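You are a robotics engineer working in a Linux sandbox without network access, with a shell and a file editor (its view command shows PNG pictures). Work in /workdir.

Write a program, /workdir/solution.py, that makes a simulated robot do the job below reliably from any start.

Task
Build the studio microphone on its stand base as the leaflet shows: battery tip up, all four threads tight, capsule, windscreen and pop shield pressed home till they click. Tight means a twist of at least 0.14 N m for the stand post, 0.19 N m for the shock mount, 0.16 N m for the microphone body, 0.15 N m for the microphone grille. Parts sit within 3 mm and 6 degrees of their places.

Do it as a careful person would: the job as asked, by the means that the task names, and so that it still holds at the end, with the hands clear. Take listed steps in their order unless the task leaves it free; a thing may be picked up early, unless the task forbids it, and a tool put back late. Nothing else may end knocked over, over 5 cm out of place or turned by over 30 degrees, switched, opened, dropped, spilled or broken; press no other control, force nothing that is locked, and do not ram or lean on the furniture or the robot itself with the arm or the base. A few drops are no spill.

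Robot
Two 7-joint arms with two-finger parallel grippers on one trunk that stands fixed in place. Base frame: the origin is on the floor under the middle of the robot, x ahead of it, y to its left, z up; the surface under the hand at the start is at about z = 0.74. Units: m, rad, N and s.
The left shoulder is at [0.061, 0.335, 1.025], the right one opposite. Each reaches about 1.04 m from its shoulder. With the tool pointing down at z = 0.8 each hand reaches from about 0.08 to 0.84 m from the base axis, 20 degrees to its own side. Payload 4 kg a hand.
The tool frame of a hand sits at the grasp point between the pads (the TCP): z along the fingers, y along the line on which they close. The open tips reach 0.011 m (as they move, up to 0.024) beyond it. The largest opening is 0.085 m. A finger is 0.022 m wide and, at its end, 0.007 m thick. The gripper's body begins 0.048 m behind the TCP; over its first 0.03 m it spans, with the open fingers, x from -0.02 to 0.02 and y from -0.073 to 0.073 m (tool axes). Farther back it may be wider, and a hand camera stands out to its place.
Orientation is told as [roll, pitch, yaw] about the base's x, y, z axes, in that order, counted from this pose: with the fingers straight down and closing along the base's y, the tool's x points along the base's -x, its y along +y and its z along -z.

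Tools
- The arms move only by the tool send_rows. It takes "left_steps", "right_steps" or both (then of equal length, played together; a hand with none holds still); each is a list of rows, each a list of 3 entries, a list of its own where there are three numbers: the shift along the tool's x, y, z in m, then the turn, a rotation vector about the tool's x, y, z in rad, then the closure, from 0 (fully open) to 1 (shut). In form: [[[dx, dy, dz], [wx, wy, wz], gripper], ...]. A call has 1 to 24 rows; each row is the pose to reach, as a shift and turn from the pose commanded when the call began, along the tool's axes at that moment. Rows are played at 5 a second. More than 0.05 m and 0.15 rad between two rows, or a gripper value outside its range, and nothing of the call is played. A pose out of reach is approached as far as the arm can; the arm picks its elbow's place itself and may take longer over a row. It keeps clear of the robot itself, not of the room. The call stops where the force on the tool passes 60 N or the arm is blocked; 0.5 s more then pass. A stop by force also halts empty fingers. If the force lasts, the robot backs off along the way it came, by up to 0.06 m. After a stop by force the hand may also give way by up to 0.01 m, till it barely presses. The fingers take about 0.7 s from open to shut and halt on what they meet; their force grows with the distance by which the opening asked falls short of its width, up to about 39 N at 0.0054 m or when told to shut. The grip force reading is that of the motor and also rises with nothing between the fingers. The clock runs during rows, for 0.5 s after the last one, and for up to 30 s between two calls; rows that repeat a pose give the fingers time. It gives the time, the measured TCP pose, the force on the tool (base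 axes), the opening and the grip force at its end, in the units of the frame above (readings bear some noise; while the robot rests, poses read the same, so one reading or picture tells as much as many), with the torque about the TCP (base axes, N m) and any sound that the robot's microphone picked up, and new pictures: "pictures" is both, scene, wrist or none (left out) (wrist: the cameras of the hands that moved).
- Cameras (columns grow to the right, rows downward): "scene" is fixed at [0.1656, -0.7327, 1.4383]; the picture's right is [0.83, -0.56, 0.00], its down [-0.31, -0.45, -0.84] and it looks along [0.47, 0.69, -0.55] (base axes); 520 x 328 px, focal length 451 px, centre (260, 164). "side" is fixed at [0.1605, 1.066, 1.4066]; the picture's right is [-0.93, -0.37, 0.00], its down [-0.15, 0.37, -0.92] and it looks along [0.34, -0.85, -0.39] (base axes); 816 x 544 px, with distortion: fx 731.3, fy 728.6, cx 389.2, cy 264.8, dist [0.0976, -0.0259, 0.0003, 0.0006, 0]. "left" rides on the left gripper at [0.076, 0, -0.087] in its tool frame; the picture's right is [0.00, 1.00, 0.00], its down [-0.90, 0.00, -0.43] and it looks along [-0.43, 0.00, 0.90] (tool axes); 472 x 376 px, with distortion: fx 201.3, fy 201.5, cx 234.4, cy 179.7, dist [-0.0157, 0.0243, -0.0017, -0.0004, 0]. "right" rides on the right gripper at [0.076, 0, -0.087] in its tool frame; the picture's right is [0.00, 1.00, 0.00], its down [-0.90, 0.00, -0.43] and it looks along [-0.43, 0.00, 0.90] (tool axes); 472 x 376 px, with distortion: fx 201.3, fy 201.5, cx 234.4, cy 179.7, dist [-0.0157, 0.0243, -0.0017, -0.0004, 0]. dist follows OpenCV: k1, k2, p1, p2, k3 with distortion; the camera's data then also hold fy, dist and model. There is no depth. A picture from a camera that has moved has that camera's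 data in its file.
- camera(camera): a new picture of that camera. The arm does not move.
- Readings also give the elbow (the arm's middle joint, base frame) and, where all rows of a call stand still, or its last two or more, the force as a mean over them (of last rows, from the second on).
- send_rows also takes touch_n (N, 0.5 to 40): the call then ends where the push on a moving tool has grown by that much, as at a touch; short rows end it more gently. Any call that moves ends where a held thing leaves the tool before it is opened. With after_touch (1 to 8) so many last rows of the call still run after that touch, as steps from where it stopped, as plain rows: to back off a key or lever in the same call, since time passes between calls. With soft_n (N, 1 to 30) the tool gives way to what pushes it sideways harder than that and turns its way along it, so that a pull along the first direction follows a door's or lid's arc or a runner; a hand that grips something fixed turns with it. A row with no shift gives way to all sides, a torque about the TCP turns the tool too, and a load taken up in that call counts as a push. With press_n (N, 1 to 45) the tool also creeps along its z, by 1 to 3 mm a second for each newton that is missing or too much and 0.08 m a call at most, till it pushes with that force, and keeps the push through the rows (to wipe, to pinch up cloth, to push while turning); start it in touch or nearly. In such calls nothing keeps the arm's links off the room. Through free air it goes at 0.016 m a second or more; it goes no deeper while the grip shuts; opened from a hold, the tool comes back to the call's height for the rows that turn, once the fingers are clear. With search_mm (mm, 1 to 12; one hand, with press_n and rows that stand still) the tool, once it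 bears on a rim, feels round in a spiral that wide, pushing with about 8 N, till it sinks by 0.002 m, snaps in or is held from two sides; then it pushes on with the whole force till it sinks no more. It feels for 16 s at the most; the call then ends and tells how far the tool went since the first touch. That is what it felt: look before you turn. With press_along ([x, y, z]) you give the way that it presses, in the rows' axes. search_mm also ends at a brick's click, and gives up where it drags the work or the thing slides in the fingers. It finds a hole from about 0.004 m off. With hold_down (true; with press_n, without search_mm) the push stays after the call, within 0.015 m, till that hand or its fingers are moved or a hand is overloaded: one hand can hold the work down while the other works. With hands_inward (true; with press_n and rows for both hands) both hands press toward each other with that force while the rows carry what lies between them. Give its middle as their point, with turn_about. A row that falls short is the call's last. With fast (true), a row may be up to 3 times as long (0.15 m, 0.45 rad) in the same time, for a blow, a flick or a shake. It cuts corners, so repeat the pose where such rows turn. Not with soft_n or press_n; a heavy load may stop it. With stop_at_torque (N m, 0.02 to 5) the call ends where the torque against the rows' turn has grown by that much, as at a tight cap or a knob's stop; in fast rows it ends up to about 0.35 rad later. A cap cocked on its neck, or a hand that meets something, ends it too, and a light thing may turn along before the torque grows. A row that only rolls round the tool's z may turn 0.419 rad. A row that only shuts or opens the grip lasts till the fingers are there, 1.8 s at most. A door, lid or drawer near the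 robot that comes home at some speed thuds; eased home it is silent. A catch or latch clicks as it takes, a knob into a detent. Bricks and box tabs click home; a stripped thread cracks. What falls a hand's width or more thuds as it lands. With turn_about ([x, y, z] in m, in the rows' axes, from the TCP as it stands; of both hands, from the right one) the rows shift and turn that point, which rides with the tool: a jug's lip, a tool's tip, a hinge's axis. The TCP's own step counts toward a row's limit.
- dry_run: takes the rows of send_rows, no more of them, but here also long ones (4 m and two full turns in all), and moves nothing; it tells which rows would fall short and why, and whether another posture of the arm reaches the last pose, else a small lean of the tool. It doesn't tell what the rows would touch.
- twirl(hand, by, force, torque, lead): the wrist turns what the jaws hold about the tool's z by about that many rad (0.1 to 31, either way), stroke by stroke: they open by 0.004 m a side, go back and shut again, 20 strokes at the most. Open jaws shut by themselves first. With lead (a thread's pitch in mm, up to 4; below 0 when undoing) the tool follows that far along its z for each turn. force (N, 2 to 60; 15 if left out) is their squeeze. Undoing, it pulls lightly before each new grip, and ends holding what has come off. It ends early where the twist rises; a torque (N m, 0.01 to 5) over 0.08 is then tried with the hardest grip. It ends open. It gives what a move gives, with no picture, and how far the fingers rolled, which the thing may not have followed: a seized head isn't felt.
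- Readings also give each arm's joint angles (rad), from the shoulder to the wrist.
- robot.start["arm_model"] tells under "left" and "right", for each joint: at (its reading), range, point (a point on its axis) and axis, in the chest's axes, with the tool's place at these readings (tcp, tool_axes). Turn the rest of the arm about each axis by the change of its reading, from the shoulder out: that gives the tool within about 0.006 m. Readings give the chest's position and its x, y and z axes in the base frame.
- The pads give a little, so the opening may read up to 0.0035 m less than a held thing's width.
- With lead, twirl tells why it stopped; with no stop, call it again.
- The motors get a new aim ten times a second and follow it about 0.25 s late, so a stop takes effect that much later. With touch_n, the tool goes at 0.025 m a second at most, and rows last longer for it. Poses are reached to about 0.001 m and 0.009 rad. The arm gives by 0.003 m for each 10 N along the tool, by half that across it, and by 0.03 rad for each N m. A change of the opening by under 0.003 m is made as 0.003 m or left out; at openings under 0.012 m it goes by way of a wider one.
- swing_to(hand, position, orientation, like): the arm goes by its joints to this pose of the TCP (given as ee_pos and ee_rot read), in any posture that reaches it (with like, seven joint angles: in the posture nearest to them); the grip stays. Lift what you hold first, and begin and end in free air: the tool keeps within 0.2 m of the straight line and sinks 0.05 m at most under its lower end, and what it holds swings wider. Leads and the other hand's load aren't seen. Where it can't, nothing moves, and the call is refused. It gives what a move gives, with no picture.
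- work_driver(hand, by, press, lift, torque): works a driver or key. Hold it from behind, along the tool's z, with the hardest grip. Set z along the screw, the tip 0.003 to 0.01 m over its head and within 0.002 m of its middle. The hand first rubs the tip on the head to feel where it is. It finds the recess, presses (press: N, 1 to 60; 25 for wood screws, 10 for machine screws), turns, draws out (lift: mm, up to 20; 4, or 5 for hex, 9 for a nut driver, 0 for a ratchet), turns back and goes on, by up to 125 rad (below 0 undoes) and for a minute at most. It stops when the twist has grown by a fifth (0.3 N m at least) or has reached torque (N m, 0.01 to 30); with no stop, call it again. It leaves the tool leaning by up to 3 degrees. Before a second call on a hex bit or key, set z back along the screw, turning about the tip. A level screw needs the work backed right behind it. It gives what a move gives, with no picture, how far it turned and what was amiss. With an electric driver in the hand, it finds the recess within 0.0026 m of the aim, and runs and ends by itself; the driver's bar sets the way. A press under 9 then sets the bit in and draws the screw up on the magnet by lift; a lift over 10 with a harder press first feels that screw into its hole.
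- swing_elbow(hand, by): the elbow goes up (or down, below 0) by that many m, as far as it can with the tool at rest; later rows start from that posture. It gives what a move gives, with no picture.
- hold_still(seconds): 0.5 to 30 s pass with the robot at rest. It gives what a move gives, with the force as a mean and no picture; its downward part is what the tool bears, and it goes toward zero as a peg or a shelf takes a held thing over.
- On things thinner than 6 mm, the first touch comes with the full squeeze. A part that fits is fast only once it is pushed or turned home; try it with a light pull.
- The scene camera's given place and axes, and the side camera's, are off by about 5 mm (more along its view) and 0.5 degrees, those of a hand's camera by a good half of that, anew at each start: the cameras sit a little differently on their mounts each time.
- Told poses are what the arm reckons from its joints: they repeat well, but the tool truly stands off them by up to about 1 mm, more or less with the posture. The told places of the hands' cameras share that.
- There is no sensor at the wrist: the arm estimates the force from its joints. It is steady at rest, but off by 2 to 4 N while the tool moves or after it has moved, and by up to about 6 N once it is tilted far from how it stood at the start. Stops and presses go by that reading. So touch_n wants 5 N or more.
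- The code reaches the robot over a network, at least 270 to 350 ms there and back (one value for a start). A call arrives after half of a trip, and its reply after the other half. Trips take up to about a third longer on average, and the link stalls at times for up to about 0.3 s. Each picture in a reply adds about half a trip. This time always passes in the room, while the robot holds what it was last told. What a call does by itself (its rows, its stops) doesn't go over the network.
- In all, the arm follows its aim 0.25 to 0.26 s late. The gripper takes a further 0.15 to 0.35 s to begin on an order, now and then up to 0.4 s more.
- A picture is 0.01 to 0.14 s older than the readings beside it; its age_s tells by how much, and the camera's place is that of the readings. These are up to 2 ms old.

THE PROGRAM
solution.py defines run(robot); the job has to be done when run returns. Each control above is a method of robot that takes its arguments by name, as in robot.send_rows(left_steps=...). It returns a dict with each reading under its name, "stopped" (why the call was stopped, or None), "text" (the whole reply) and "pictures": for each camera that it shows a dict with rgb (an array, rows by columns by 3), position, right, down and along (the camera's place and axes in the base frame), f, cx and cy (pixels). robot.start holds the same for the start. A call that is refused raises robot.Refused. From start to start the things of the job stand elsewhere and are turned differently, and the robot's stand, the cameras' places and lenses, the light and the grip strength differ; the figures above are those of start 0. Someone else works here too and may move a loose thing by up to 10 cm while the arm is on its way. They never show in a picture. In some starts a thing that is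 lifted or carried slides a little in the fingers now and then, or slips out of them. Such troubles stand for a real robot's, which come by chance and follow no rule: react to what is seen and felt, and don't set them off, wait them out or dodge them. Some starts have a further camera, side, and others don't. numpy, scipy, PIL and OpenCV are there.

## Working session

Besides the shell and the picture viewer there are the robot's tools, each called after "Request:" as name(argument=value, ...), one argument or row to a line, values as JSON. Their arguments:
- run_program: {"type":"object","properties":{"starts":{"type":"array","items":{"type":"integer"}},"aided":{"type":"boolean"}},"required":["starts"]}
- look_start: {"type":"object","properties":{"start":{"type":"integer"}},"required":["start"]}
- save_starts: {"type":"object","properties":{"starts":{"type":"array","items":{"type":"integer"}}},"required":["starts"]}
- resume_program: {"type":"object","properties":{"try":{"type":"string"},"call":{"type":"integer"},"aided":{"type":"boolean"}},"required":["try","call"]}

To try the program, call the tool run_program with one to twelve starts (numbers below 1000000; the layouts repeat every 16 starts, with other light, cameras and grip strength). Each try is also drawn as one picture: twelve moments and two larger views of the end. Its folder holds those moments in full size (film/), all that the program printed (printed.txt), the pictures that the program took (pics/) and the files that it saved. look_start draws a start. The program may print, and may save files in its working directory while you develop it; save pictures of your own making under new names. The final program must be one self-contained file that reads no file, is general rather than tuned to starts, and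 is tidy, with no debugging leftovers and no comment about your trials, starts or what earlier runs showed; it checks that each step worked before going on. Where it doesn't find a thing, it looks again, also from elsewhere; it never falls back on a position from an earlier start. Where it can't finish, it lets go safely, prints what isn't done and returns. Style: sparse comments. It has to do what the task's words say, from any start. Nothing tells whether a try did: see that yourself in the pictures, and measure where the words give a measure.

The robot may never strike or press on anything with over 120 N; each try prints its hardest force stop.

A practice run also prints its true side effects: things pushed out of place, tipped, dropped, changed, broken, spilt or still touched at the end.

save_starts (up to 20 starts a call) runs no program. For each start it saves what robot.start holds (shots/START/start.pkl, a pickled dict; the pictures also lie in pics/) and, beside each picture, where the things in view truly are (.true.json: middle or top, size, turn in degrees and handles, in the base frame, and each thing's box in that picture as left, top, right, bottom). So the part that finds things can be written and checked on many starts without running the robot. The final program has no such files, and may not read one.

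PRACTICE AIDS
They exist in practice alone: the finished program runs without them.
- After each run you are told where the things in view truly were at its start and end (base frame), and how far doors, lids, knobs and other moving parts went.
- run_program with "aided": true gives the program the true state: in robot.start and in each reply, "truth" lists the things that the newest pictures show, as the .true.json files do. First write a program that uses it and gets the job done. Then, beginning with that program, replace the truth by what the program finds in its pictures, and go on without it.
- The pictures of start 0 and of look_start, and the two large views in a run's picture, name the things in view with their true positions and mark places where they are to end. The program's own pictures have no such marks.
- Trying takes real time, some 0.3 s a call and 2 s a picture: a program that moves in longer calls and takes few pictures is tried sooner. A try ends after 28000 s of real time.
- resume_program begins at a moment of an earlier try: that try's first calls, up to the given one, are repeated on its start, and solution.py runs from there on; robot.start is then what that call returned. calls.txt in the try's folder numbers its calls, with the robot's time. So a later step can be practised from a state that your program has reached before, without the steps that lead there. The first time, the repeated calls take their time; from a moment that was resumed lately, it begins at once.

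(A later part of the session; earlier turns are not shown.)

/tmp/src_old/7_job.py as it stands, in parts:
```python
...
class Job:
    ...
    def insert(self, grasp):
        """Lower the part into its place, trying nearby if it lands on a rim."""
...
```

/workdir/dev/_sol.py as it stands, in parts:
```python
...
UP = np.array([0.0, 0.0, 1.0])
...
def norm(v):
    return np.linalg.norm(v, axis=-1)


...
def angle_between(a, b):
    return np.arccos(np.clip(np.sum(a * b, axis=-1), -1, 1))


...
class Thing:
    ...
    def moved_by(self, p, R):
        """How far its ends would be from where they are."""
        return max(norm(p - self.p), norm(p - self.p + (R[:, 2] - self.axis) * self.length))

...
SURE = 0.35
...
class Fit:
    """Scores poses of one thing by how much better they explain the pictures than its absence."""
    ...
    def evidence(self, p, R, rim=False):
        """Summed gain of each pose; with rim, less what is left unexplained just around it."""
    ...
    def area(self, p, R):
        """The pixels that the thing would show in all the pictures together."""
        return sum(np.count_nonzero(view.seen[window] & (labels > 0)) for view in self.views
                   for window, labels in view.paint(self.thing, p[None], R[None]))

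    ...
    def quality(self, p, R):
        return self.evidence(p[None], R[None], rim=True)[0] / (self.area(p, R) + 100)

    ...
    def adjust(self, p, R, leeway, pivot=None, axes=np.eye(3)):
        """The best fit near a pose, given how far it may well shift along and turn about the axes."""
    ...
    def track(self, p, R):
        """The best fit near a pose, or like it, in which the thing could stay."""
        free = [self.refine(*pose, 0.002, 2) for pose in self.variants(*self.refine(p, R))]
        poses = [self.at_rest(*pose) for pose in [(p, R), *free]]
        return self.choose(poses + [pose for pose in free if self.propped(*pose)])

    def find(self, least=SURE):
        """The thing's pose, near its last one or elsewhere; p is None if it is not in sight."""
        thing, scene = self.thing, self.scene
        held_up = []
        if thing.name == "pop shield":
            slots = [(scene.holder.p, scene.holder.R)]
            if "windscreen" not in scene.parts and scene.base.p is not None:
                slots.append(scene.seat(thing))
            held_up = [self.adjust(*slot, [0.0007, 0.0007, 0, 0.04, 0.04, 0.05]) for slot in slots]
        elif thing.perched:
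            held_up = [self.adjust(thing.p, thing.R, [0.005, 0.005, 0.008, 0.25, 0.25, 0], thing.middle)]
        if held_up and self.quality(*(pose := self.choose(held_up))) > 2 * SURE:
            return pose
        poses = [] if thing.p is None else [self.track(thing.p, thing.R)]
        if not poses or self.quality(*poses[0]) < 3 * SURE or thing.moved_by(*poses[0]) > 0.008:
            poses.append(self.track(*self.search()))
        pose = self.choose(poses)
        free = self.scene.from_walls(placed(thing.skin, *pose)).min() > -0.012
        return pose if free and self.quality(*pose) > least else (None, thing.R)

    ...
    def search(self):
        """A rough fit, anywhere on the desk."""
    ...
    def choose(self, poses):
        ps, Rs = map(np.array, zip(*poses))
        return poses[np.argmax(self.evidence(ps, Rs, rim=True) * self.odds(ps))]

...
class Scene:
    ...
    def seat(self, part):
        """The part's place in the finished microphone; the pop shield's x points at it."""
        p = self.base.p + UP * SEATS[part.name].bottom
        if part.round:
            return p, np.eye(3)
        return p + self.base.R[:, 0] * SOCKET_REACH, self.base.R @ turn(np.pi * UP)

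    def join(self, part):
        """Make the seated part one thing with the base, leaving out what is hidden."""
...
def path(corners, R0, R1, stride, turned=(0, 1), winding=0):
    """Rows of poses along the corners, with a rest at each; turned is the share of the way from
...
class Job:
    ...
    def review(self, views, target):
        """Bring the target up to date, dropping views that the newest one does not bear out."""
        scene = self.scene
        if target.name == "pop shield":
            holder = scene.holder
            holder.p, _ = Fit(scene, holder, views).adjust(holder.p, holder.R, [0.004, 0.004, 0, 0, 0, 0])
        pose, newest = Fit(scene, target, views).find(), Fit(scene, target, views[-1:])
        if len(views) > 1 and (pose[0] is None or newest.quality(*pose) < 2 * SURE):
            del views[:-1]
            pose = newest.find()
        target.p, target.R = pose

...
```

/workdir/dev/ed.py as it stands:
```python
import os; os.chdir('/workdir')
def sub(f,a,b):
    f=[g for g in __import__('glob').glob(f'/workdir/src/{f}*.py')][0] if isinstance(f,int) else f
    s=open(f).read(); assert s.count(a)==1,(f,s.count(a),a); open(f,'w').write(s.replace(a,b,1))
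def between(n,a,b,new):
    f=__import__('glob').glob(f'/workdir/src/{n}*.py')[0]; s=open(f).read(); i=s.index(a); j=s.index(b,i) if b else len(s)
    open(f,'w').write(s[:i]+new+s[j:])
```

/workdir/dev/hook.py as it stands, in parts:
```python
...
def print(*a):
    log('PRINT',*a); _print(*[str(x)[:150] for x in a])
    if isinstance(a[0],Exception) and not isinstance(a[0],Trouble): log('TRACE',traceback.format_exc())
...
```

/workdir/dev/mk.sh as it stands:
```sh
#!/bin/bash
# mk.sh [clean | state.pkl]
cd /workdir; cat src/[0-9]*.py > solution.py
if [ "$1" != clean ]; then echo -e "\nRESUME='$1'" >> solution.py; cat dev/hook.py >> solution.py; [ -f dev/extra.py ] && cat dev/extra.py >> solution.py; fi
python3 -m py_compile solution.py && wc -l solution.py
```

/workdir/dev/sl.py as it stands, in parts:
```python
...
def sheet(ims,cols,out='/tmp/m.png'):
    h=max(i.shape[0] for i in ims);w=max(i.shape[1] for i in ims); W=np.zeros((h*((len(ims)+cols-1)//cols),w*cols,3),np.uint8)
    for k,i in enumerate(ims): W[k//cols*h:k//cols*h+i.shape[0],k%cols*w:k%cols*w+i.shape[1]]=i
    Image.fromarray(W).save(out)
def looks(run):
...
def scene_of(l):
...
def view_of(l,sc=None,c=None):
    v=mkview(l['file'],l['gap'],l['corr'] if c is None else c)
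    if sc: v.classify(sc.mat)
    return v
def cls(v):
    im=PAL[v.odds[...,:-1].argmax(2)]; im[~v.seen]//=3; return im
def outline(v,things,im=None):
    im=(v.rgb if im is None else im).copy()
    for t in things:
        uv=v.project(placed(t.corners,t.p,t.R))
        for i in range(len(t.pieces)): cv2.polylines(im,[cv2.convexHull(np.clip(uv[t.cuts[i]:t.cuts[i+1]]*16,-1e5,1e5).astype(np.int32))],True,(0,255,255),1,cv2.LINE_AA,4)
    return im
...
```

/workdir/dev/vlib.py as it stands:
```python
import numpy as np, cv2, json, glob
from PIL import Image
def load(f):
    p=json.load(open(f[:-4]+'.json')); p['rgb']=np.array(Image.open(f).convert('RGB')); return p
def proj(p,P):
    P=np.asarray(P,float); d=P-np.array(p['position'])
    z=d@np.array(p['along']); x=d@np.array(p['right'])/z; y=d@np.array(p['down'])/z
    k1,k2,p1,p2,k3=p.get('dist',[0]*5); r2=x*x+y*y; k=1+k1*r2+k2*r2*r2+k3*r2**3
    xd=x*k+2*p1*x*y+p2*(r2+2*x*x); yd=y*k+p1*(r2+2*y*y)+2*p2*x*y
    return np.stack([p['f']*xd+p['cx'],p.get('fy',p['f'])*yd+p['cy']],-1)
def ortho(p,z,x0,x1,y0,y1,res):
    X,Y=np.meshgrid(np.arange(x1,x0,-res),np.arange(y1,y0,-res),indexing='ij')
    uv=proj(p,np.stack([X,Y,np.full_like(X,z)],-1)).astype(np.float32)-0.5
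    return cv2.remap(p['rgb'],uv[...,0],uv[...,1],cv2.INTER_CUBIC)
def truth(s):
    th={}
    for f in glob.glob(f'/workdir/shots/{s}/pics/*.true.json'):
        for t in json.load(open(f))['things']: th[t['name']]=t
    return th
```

```bash
cd /workdir; cat dev/sl.py; cat dev/hook.py; ls runs/052_start148 | head -40; ls runs/052_start148/pics | tail -25
```

```text
"""loads the src parts as one module"""
import glob,types,sys
sys.path.insert(0,'/workdir/dev')
src=''.join(open(f).read() for f in sorted(glob.glob('/workdir/src/[0-9]*.py')))
if open('/workdir/dev/_sol.py').read()!=src: open('/workdir/dev/_sol.py','w').write(src)
from _sol import *
import _sol as S
import vlib, json, pickle, time
from PIL import Image
FULL={'base':'stand base','post':'stand post','shock mount':'shock mount','body':'microphone body','battery':'microphone battery','capsule':'microphone capsule','grille':'microphone grille','windscreen':'foam windscreen','pop shield':'pop shield'}
def picfiles(d): return [f for f in sorted(glob.glob(f'{d}/pics/*.png')) if '/000' not in f and ('left' in f or 'right' in f)]
def mkview(f,gap=.085,c=np.zeros(6)):
    p=vlib.load(f); v=View(p,c,gap); v.file=f
    K=np.array([[v.focal[0],0,v.centre[0]],[0,v.focal[1],v.centre[1]],[0,0,1]]); v.rgb=cv2.undistort(p['rgb'],K,np.array(p['dist'])); return v
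def views(s): return [mkview(f) for f in picfiles(f'/workdir/surv/{s}')]
PAL=np.array([(255,0,255),(200,160,100),(70,120,120),(230,230,200),(90,90,90),(0,0,0),(120,0,0),(170,190,255),(200,200,60),(255,200,0),(255,255,255),(0,160,0),(130,100,200),(255,80,0),(0,255,255)],np.uint8)
def crop(v,t,p=None,R=None,sc=4,w=40,lines=True):
    p=t.p if p is None else p; R=t.R if R is None else R
    c=v.project(p+R[:,2]*t.length/2); M=np.array([[sc,0,sc*(w-c[0])],[0,sc,sc*(w-c[1])]],float)
    im=cv2.warpAffine(v.rgb,M,(2*w*sc,2*w*sc),flags=cv2.INTER_CUBIC)
    uv=(v.project(placed(t.corners,p,R))-c+w)*sc
    for i in range(len(t.pieces)*lines):
        cv2.polylines(im,[cv2.convexHull(np.clip(uv[t.cuts[i]:t.cuts[i+1]]*16,-1e5,1e5).astype(np.int32))],True,(0,255,255),1,cv2.LINE_AA,4)
    return im
def sheet(ims,cols,out='/tmp/m.png'):
    h=max(i.shape[0] for i in ims);w=max(i.shape[1] for i in ims); W=np.zeros((h*((len(ims)+cols-1)//cols),w*cols,3),np.uint8)
    for k,i in enumerate(ims): W[k//cols*h:k//cols*h+i.shape[0],k%cols*w:k%cols*w+i.shape[1]]=i
    Image.fromarray(W).save(out)
def looks(run):
    d=glob.glob(f'/workdir/runs/{run}*')[0] if '/' not in run else run; out={}; f=open(d+'/looks.pkl','rb')
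    while True:
        try: l=pickle.load(f)
        except EOFError: break
        out[l['n']]=l
    F=sorted(picfiles(d),key=lambda f:int(f.split('/')[-1].split('_')[0]))[-len(out):]
    for l,f in zip(out.values(),F): l['file']=f; assert l['hand'] in f
    return out
def scene_of(l):
    sc=Scene(); m=object.__new__(Mat); m.p,m.R=l['mat']; m.leaflet_normal=np.array([-np.cos(LEAFLET_LEAN),0,np.sin(LEAFLET_LEAN)]); sc.mat=m
    for name,(place,pieces) in FIXTURES.items():
        f=Thing(name,pieces); f.p,f.R=m.p+m.R@place,m.R; sc.fixtures.append(f); sc.holder=f
    for n in SHAPES:
        if n in l['parts']: sc.parts[n].p,sc.parts[n].R=l['parts'][n]
        else: sc.join(sc.parts[n])
    if l['n']>60: sc.fitted.append(sc.base)
    return sc
def view_of(l,sc=None,c=None):
    v=mkview(l['file'],l['gap'],l['corr'] if c is None else c)
    if sc: v.classify(sc.mat)
    return v
def cls(v):
    im=PAL[v.odds[...,:-1].argmax(2)]; im[~v.seen]//=3; return im
def outline(v,things,im=None):
    im=(v.rgb if im is None else im).copy()
    for t in things:
        uv=v.project(placed(t.corners,t.p,t.R))
        for i in range(len(t.pieces)): cv2.polylines(im,[cv2.convexHull(np.clip(uv[t.cuts[i]:t.cuts[i+1]]*16,-1e5,1e5).astype(np.int32))],True,(0,255,255),1,cv2.LINE_AA,4)
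    return im
def state(run,n=-1):
    d=glob.glob(f'/workdir/runs/{run}')[0]; f=sorted(glob.glob(d+'/state*.pkl'))[n] if n<0 else d+'/state%03d.pkl'%n
    def rv(o,memo):
        if isinstance(o,dict) and '__cls' in o:
            if id(o) not in memo:
                memo[id(o)]=x=object.__new__(getattr(S,o['__cls']))
                for k,v in o.items():
                    if k!='__cls': setattr(x,k,rv(v,memo))
            return memo[id(o)]
        if isinstance(o,dict): return {k:rv(v,memo) for k,v in o.items()}
        if isinstance(o,list): return [rv(v,memo) for v in o]
        return o
    raw=pickle.load(open(f,'rb')); st=rv(raw,{}); arms={}
    for h in SIDES: arms[h]=a=object.__new__(Arm); vars(a).update(st['arms'][h])
    for t in st['scene'].parts.values(): t.stood=getattr(t,'stood',[])
    return st['scene'],arms
def topview(sc,out='/tmp/m.png',hands=()):
    im=np.full((700,1000,3),230,np.uint8); P=lambda p:np.int32(np.c_[500-p[...,1].ravel()*1000,900-p[...,0].ravel()*1000])
    cv2.polylines(im,[P(placed(np.array([[0,-.275,0],[0,.275,0],[.4,.275,0],[.4,-.275,0.]]),sc.mat.p,sc.mat.R))],True,(0,120,120))
    cv2.polylines(im,[P(placed(np.array([[.25,-.215,0],[.25,.215,0]]),sc.mat.p,sc.mat.R))],True,(0,0,0))
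    for t in sc.things():
        c=placed(t.corners,t.p,t.R)
        for i in range(len(t.pieces)): cv2.polylines(im,[cv2.convexHull(P(c[t.cuts[i]:t.cuts[i+1]]))],True,(200,0,0))
    for sp in hands:
        for s,c in zip(sp,P(sp[:,:3])): cv2.circle(im,tuple(c),int(s[3]*1000)+1,(0,0,255))
    Image.fromarray(im).save(out)


# ================= dev hooks
import pickle, time, traceback, os
FULL={'base':'stand base','post':'stand post','shock mount':'shock mount','body':'microphone body','battery':'microphone battery','capsule':'microphone capsule','grille':'microphone grille','windscreen':'foam windscreen','pop shield':'pop shield'}
VERBOSE=False; LOG=open('log.txt','a'); TRUTH={}; ST={'n':0,'t':0}
_print=print
def log(*a):
    with np.printoptions(precision=3,suppress=True,linewidth=200): _print('%3d %4.0f'%(ST['n'],ST['t']),*a,file=LOG,flush=True)
def print(*a):
    log('PRINT',*a); _print(*[str(x)[:150] for x in a])
    if isinstance(a[0],Exception) and not isinstance(a[0],Trouble): log('TRACE',traceback.format_exc())
def mm(v): return '('+' '.join('%.1f'%(x*1e3) for x in np.ravel(v))+')'
class Spy:
    def __init__(s,r): s.r=r; s.start=r.start; s.Refused=r.Refused
    def __getattr__(s,name):
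        def call(**kw):
            ST['n']+=1; o=getattr(s.r,name)(**kw); ST['t']=o.get('time_s',ST['t'])
            if name=='camera':
                TRUTH.clear()
                for t in o.get('truth') or []: TRUTH[t['name']]=t
                ST['truth']=dict(TRUTH)
            extra=[l[:130].replace('; the commanded pose is now the measured one','') for l in o['text'].split('\n') if not l.startswith(('left_','right_','chest','time_s','stops so far')) and 'joints allow' not in l and 'as much as was asked' not in l]
            if name=='twirl':
                ST['tw']=ST.get('tw',0)+o['fingers rolled']
                if o['stopped'] or VERBOSE: log('    twirl %.1f sum %.1f'%(o['fingers rolled'],ST.pop('tw')),np.array(o['right_joint angles']),o['stopped'],o.get('right_ft_torque'),[l for l in extra if l.startswith('heard')])
            elif extra and name not in('camera','swing_elbow'): log('   ',name,extra)
            return o
        return call
def err(part,p=None,R=None):
    t=TRUTH.get(FULL[part.name]); p=part.p if p is None else p; R=part.R if R is None else R
    if p is None: return 'LOST'+(' true %s tilt %d'%(t['centre'],t['tilt']) if t else '')
    L=.036 if part.name=='base' else part.length; m=p+R[:,2]*L/2; tilt=np.degrees(angle_between(R[:,2],UP))
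    s='at %s tilt %.0f'%(mm(m),tilt)
    if t:
        s+=' err %s dtilt %.0f'%(mm(m-t['centre']),tilt-t['tilt'])
        if part.name=='base': s+=' dyaw %.1f'%((np.degrees(np.arctan2(R[1,0],R[0,0]))-t['yaw']+90+180)%360-180)
    return s
def after(cls,name,fn):
    old=getattr(cls,name)
    def new(s,*a,**k):
        r=old(s,*a,**k); fn(s,r,*a,**k); return r
    setattr(cls,name,new)
def before(cls,name,fn):
    old=getattr(cls,name)
    def new(s,*a,**k):
        fn(s,*a,**k); return old(s,*a,**k)
    setattr(cls,name,new)
def _read(s,reply): s.force=np.array(reply[s.hand+'_ft_force']); s.torque=np.array(reply[s.hand+'_ft_torque'])
before(Arm,'read',_read)
def _look(s,v,arm):
    pickle.dump(dict(n=ST['n'],hand=arm.hand,gap=arm.gap,corr=arm.correction,truth=ST.get('truth'),mat=s.scene.mat and (s.scene.mat.p,s.scene.mat.R),parts={n:(t.p,t.R) for n,t in s.scene.parts.items()},load=arm.load and arm.load.part.name),open('looks.pkl','ab'))
after(Job,'look',_look)
before(Job,'look_around',lambda s,*a,**k:log('survey for:',[n for n,t in s.scene.parts.items() if t.p is None]))
def _rev(s,r,v,t):
    q=Fit(s.scene,t,v).quality(t.p,t.R) if t.p is not None else 0
    log('review',len(v),t.name,err(t),'q %.1f'%q,[n for n,o in s.scene.parts.items() if o.p is None and o is not t] or '')
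after(Job,'review',_rev)
after(Job,'calibrate',lambda s,r,a:log('calib',a.hand,mm(a.correction),err(s.scene.base)))
after(Job,'locate_base',lambda s,r,*a,**k:log('tower',err(s.scene.base)))
def _there(s,g):
    part=g.part; v=s.look(g.arm); fit=Fit(s.scene,part,[v]); p,R=fit.adjust(part.p,part.R,[.006,.006,0,0,0,0])
    log('there',fit.area(p,R),'q %.2f'%fit.quality(p,R),'d %.1f'%(norm(p-part.p)*1e3)); s.look=lambda arm:v
    try: return _is(s,g)
    finally: del s.look
_is=Job.is_there; Job.is_there=_there
after(Job,'check_hold',lambda s,r,a:log('hold',err(a.load.part).split('err')[-1]))
after(Job,'feel_in',lambda s,r,a,p,*k:log('feel_in',r,mm((a.p-p)@s.scene.base.R)))
after(Job,'push_home',lambda s,r,*a:log('felt',mm(r)))
before(Job,'pick',lambda s,g:log('pick',g.part.name,g.arm.hand[0],'FSLX'[g.use],'a%.0f lean %.0f m%.0f w%.0f'%(np.degrees(angle_between(-g.R[:,2],g.part.axis)),np.degrees(angle_between(-g.R[:,2],UP)),(g.opening-g.width)*500,g.width*1e3)))
after(Job,'close_on',lambda s,r,g:(abs(g.arm.gap-g.width)>.0012 or norm(g.arm.force)>6) and log('    gap %.1f F'%(g.arm.gap*1e3),g.arm.force))
def _drive(s,r,arm,p,R):
    q=arm.solve(arm.p[None],arm.R[None])[0][0]
    if abs(q[6]-arm.q[6])>.5: log('    posture',arm.hand,arm.q,'model',q)
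after(Job,'drive',_drive)
def _move(s,r,p,R=None,stride=0,**k):
    if 'touch_n' in k and not r: log('    touch at %+.1f F'%((s.p-p)[2]*1e3),s.force)
after(Arm,'move',_move)
after(Arm,'press',lambda s,r,f,*a,**k:log('    press',f,mm(s.p),s.force))
after(Job,'set_down',lambda s,r,g:log('set',g.part.name,mm(g.part.p)))
def _save(s):
    st=dict(scene=s.scene,arms={h:{k:v for k,v in vars(a).items() if k!='robot'} for h,a in s.arms.items()})
    class P(pickle.Pickler):
        def reducer_override(p,o):
            if type(o).__name__ in('Scene','Thing','Piece','Mat'): return (str,(type(o).__name__,)) if False else (dict,((('__cls',type(o).__name__),),),None,None,iter(vars(o).items()))
            return NotImplemented
    P(open('state%03d.pkl'%ST['n'],'wb')).dump(st); log('== step',s.remaining()[0])
before(Job,'advance',_save)
def _revive(o,memo):
    if isinstance(o,dict) and '__cls' in o:
        if id(o) not in memo:
            memo[id(o)]=x=object.__new__(globals()[o['__cls']])
            for k,v in o.items():
                if k!='__cls': setattr(x,k,_revive(v,memo))
        return memo[id(o)]
    if isinstance(o,dict): return {k:_revive(v,memo) for k,v in o.items()}
    if isinstance(o,list): return [_revive(v,memo) for v in o]
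    return o
_run=run
def run(robot):
    t0=time.time(); robot=Spy(robot)
    try:
        if RESUME:
            raw=pickle.load(open(RESUME,'rb')); st=_revive(raw,{}); ST['n']=int(RESUME[-7:-4])
            def init(s,r):
                s.robot=r; s.scene=st['scene']; s.arms={}
                for n,t in s.scene.parts.items():
                    t.shape(t.pieces); t.stood=getattr(t,'stood',[])
                    if n!='base': t.grip=GRIPS[n]; t.shape(SHAPES[n])
                for h in SIDES: s.arms[h]=a=object.__new__(Arm); vars(a).update(st['arms'][h]); a.robot=r; a.calibrated=a.correction.any()
            Job.__init__=init
        _run(robot)
    except Exception:
        log(traceback.format_exc()); _print(traceback.format_exc()[-600:])
    log('end real %.0f cpu %.0f'%(time.time()-t0,time.process_time()))
calls.txt
film
film.png
log.txt
looks.pkl
pics
printed.txt
solution.py
state000.pkl
state177.pkl
state268.pkl
state345.pkl
state399.pkl
state464.pkl
state541.pkl
state577.pkl
state614.pkl
661_right.png
663_right.json
663_right.png
665_right.json
665_right.png
667_right.json
667_right.png
669_right.json
669_right.png
671_right.json
671_right.png
675_left.json
675_left.png
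678_right.json
678_right.png
681_right.json
681_right.png
684_right.json
684_right.png
688_right.json
688_right.png
695_right.json
695_right.png
701_right.json
701_right.png
```

```bash
cd /workdir; export OMP_NUM_THREADS=1 OPENBLAS_NUM_THREADS=1; cat > /tmp/a.py <<'E'
import sys; sys.path.insert(0,'/workdir/dev')
from sl import *
L=looks('052_start148')
ims=[]
for n in [585,588,596,608,610,614]:
    l=L[n]; sc=scene_of(l); v=view_of(l,sc)
    ims.append(outline(v,[sc.parts['pop shield'],sc.holder]))
for n in [588,596,608]:
    l=L[n]; sc=scene_of(l); v=view_of(l,sc)
    ims.append(cls(v))
sheet(ims,3)
E
python3 /tmp/a.py
```

```text
(no output)
```

View /tmp/m.png

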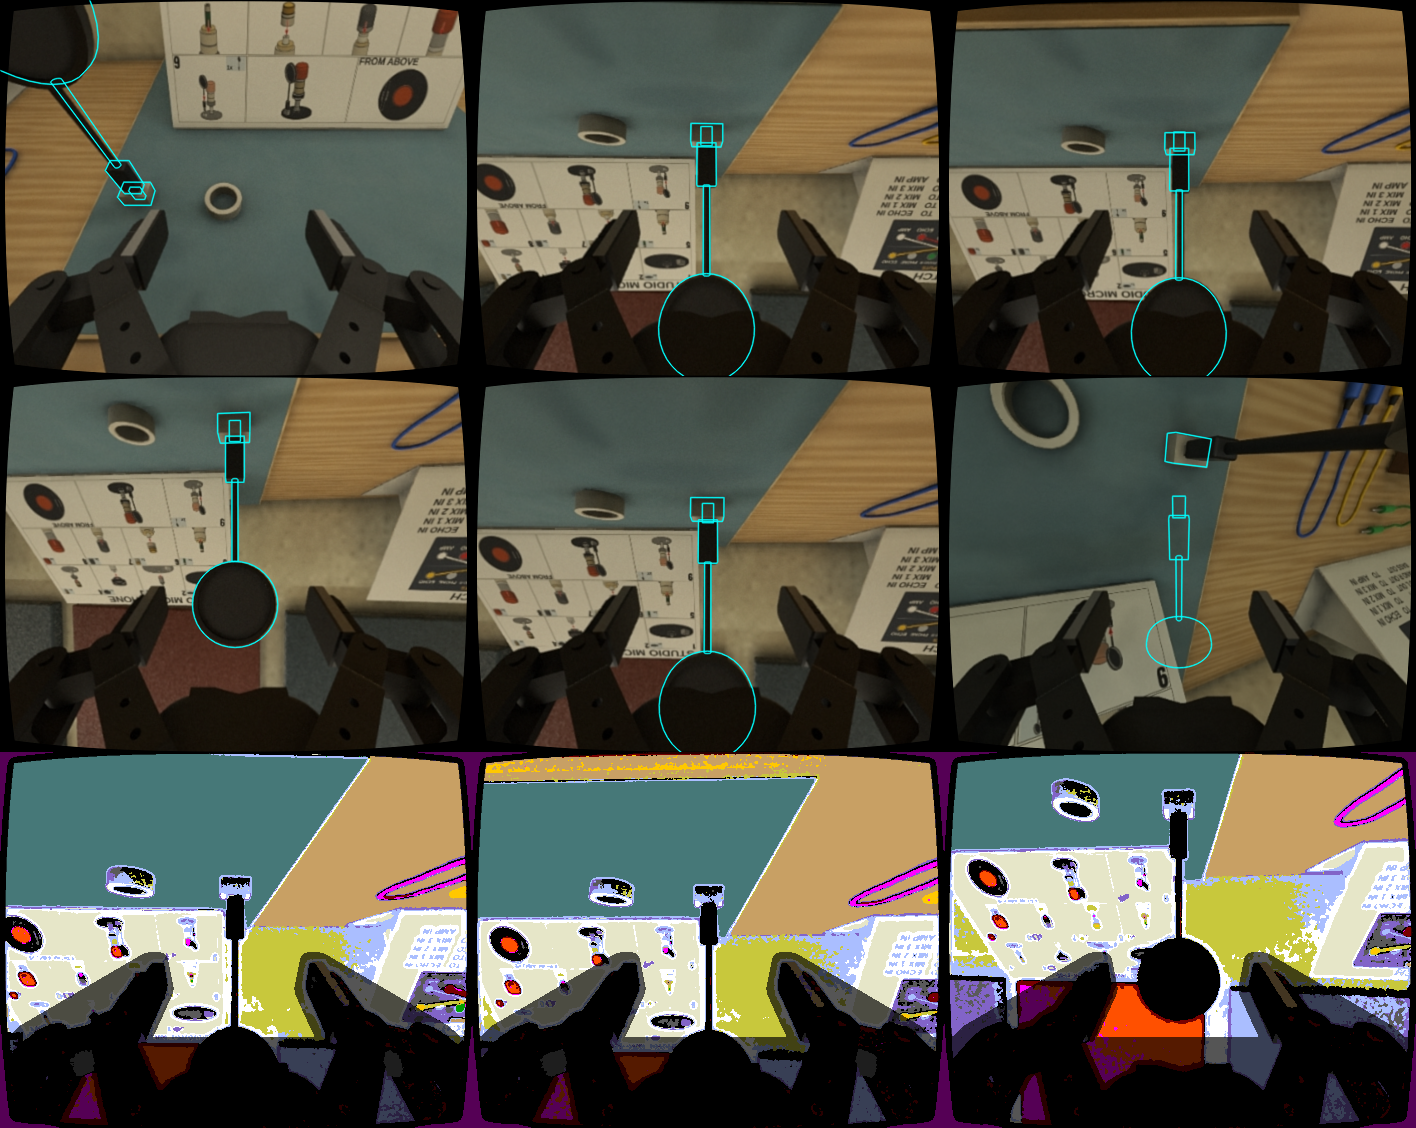

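```bash
cd /workdir; export OMP_NUM_THREADS=1 OPENBLAS_NUM_THREADS=1; cat > /tmp/a.py <<'E'
import sys; sys.path.insert(0,'/workdir/dev')
from sl import *
L=looks('052_start148')
for n in [585,588,590,596,606,608,610,614]:
    l=L[n]; sc=scene_of(l); v=view_of(l,sc); t=sc.parts['pop shield']
    h=sc.holder; h.p,_=Fit(sc,h,[v]).adjust(h.p,h.R,[.004,.004,0,0,0,0])
    f=Fit(sc,t,[v])
    out=[]
    for nm,pose in (('holder',f.adjust(h.p,h.R,[0.0007, 0.0007, 0, 0.04, 0.04, 0.05])),('socket',f.adjust(*sc.seat(t),[0.0007, 0.0007, 0, 0.04, 0.04, 0.05])),('track',f.track(t.p,t.R)),('search',f.track(*f.search()))):
        out.append('%s e%.0f a%d q%.2f t%.0f'%(nm,f.evidence(pose[0][None],pose[1][None],rim=True)[0],f.area(*pose),f.quality(*pose),np.degrees(angle_between(pose[1][:,2],UP))))
    print(n,np.round(h.p*1e3,1),' | '.join(out))
E
python3 /tmp/a.py; grep -h "review.*pop shield" runs/05[02]_*/log.txt runs/042_*/log.txt | awk '{print $4, $NF}' | sort | uniq -c | head -70
```

```text
585 [645.8 298.5 752. ] holder e11266 a8031 q1.39 t3 | socket e0 a0 q0.00 t0 | track e11251 a7985 q1.39 t4 | search e6461 a2690 q2.32 t53
588 [647.7 298.3 752. ] holder e1140 a2084 q0.52 t3 | socket e0 a0 q0.00 t0 | track e1216 a2115 q0.55 t0 | search e519 a498 q0.87 t90
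590 [646.5 298.6 752. ] holder e1152 a1700 q0.64 t3 | socket e0 a0 q0.00 t0 | track e1090 a1725 q0.60 t0 | search e590 a496 q0.99 t90
596 [646.4 298.8 752. ] holder e1072 a1758 q0.58 t3 | socket e0 a0 q0.00 t0 | track e976 a1861 q0.50 t2 | search e655 a532 q1.04 t88
606 [647.6 298.6 752. ] holder e1086 a1964 q0.53 t3 | socket e0 a0 q0.00 t0 | track e1034 a1973 q0.50 t5 | search e758 a611 q1.07 t87
608 [647.4 298.  752. ] holder e3361 a7015 q0.47 t3 | socket e0 a0 q0.00 t0 | track e3381 a7013 q0.48 t6 | search e-28 a1 q-0.28 t90
610 [646.6 298.5 752. ] holder e659 a2084 q0.30 t3 | socket e0 a0 q0.00 t0 | track e542 a2140 q0.24 t0 | search e567 a530 q0.90 t87
614 [645.3 299.  752. ] holder e12776 a4733 q2.64 t3 | socket e0 a0 q0.00 t0 | track e-53 a151 q-0.21 t90 | search e2113 a3911 q0.53 t90
      4 1 0.5
      6 1 0.6
      3 1 0.7
      2 1 0.8
      1 1 0.9
      2 1 1.0
      1 1 1.1
      2 1 1.2
      1 1 1.3
      5 1 1.4
      9 1 1.5
      4 1 1.6
      4 1 1.7
      2 1 1.8
      3 1 1.9
      1 1 2.2
      2 1 2.9
      1 2 0.7
      2 2 0.8
      1 2 0.9
      1 2 1.0
      2 2 1.1
      4 2 1.2
      4 2 1.3
      5 2 1.4
     13 2 1.5
      4 2 1.6
      1 2 2.9
```

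```bash
cd /workdir; export OMP_NUM_THREADS=1 OPENBLAS_NUM_THREADS=1; cat > /tmp/e.py <<'E'
import sys; sys.path.insert(0,'/workdir/dev')
from ed import *
sub(4,'''        if held_up and self.quality(*(pose := self.choose(held_up))) > 2 * SURE:
            return pose
''','''        if held_up:
            pose = self.choose(held_up)
            stayed = not thing.round and thing.p is not None and thing.moved_by(*pose) < 0.015
            if self.quality(*pose) > (SURE / 2 if stayed else 2 * SURE):
                return pose
''')
sub(7,'''            del views[:-1]
            pose = newest.find()
''','''            own = newest.find()
            if pose[0] is None or own[0] is None or norm(own[0] - pose[0]) > 0.003:
                del views[:-1]
                pose = own
''')
E
python3 /tmp/e.py; cat > /tmp/a.py <<'E'
import sys; sys.path.insert(0,'/workdir/dev')
from sl import *
L=looks('052_start148')
job=object.__new__(Job)
for seq in ([585,588,590],[596,598],[604,606,608,610],[610,614]):
    sc=scene_of(L[seq[0]]); job.scene=sc; t=sc.parts['pop shield']; views=[]
    for n in seq:
        views=views[-1:]+[view_of(L[n],sc)]
        job.review(views,t)
        print(n,len(views),t.p is not None and (np.round(t.middle*1e3,1),round(np.degrees(angle_between(t.axis,UP)))))
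E
python3 /tmp/a.py
```

```text
585 1 (array([638.9, 298.5, 860.8]), 3)
588 2 (array([640.2, 299.5, 860.8]), 3)
590 2 (array([642.3, 300.4, 860.9]), 3)
596 1 (array([640.8, 300.2, 860.9]), 3)
598 2 (array([640.4, 300.2, 860.8]), 3)
604 1 (array([642.3, 300.2, 860.9]), 2)
606 2 (array([641.3, 300.4, 860.8]), 3)
608 2 (array([639.7, 299.5, 860.8]), 3)
610 2 (array([643.8, 299. , 860.9]), 2)
610 1 (array([642. , 300.8, 860.9]), 3)
614 2 (array([638.7, 299.9, 860.8]), 3)
```

```bash
cd /workdir; export OMP_NUM_THREADS=1 OPENBLAS_NUM_THREADS=1; ls dev/extra.py 2>/dev/null; dev/mk.sh; (timeout 560 python3 dev/mock.py 0 1 2>&1 | tail -8) & (timeout 560 python3 dev/mock.py 4 5 slip moved 2>&1 | tail -12); wait
```

```text
1845 solution.py
Traceback (most recent call last):
  File "/workdir/dev/mock.py", line 134, in <module>
    a=[float(x) for x in sys.argv[1:]]+[0,0]
       ~~~~~^^^
ValueError: could not convert string to float: 'slip'
0 ok 459c 132s 
1 ok 432c 116s 
```

```bash
cd /workdir; sed -n 128,160p dev/mock.py; ls mock* 2>/dev/null; ls
```

```text
    ok=len(r.sc.fitted)==9
    S.Mat=REALMAT
    if not ok: pickle.dump((r.sc,r.job.scene),open(f'/tmp/mock{seed}.pkl','wb'))
    return '%d %s %dc %.0fs %s'%(seed,'ok' if ok else 'FAIL',r.n,time.process_time()-t0,'; '.join(r.notes)[:500])
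if __name__=='__main__':
    import multiprocessing as mp, functools
    a=[float(x) for x in sys.argv[1:]]+[0,0]
    with mp.Pool(2,maxtasksperchild=1) as P:
        for l in P.imap(functools.partial(one,slip=a[2],moved=int(a[3])),range(int(a[0]),int(a[1])+1)): print(l,flush=True)
__pycache__
dev
pics
runs
shots
solution.py
src
start0
surv
```

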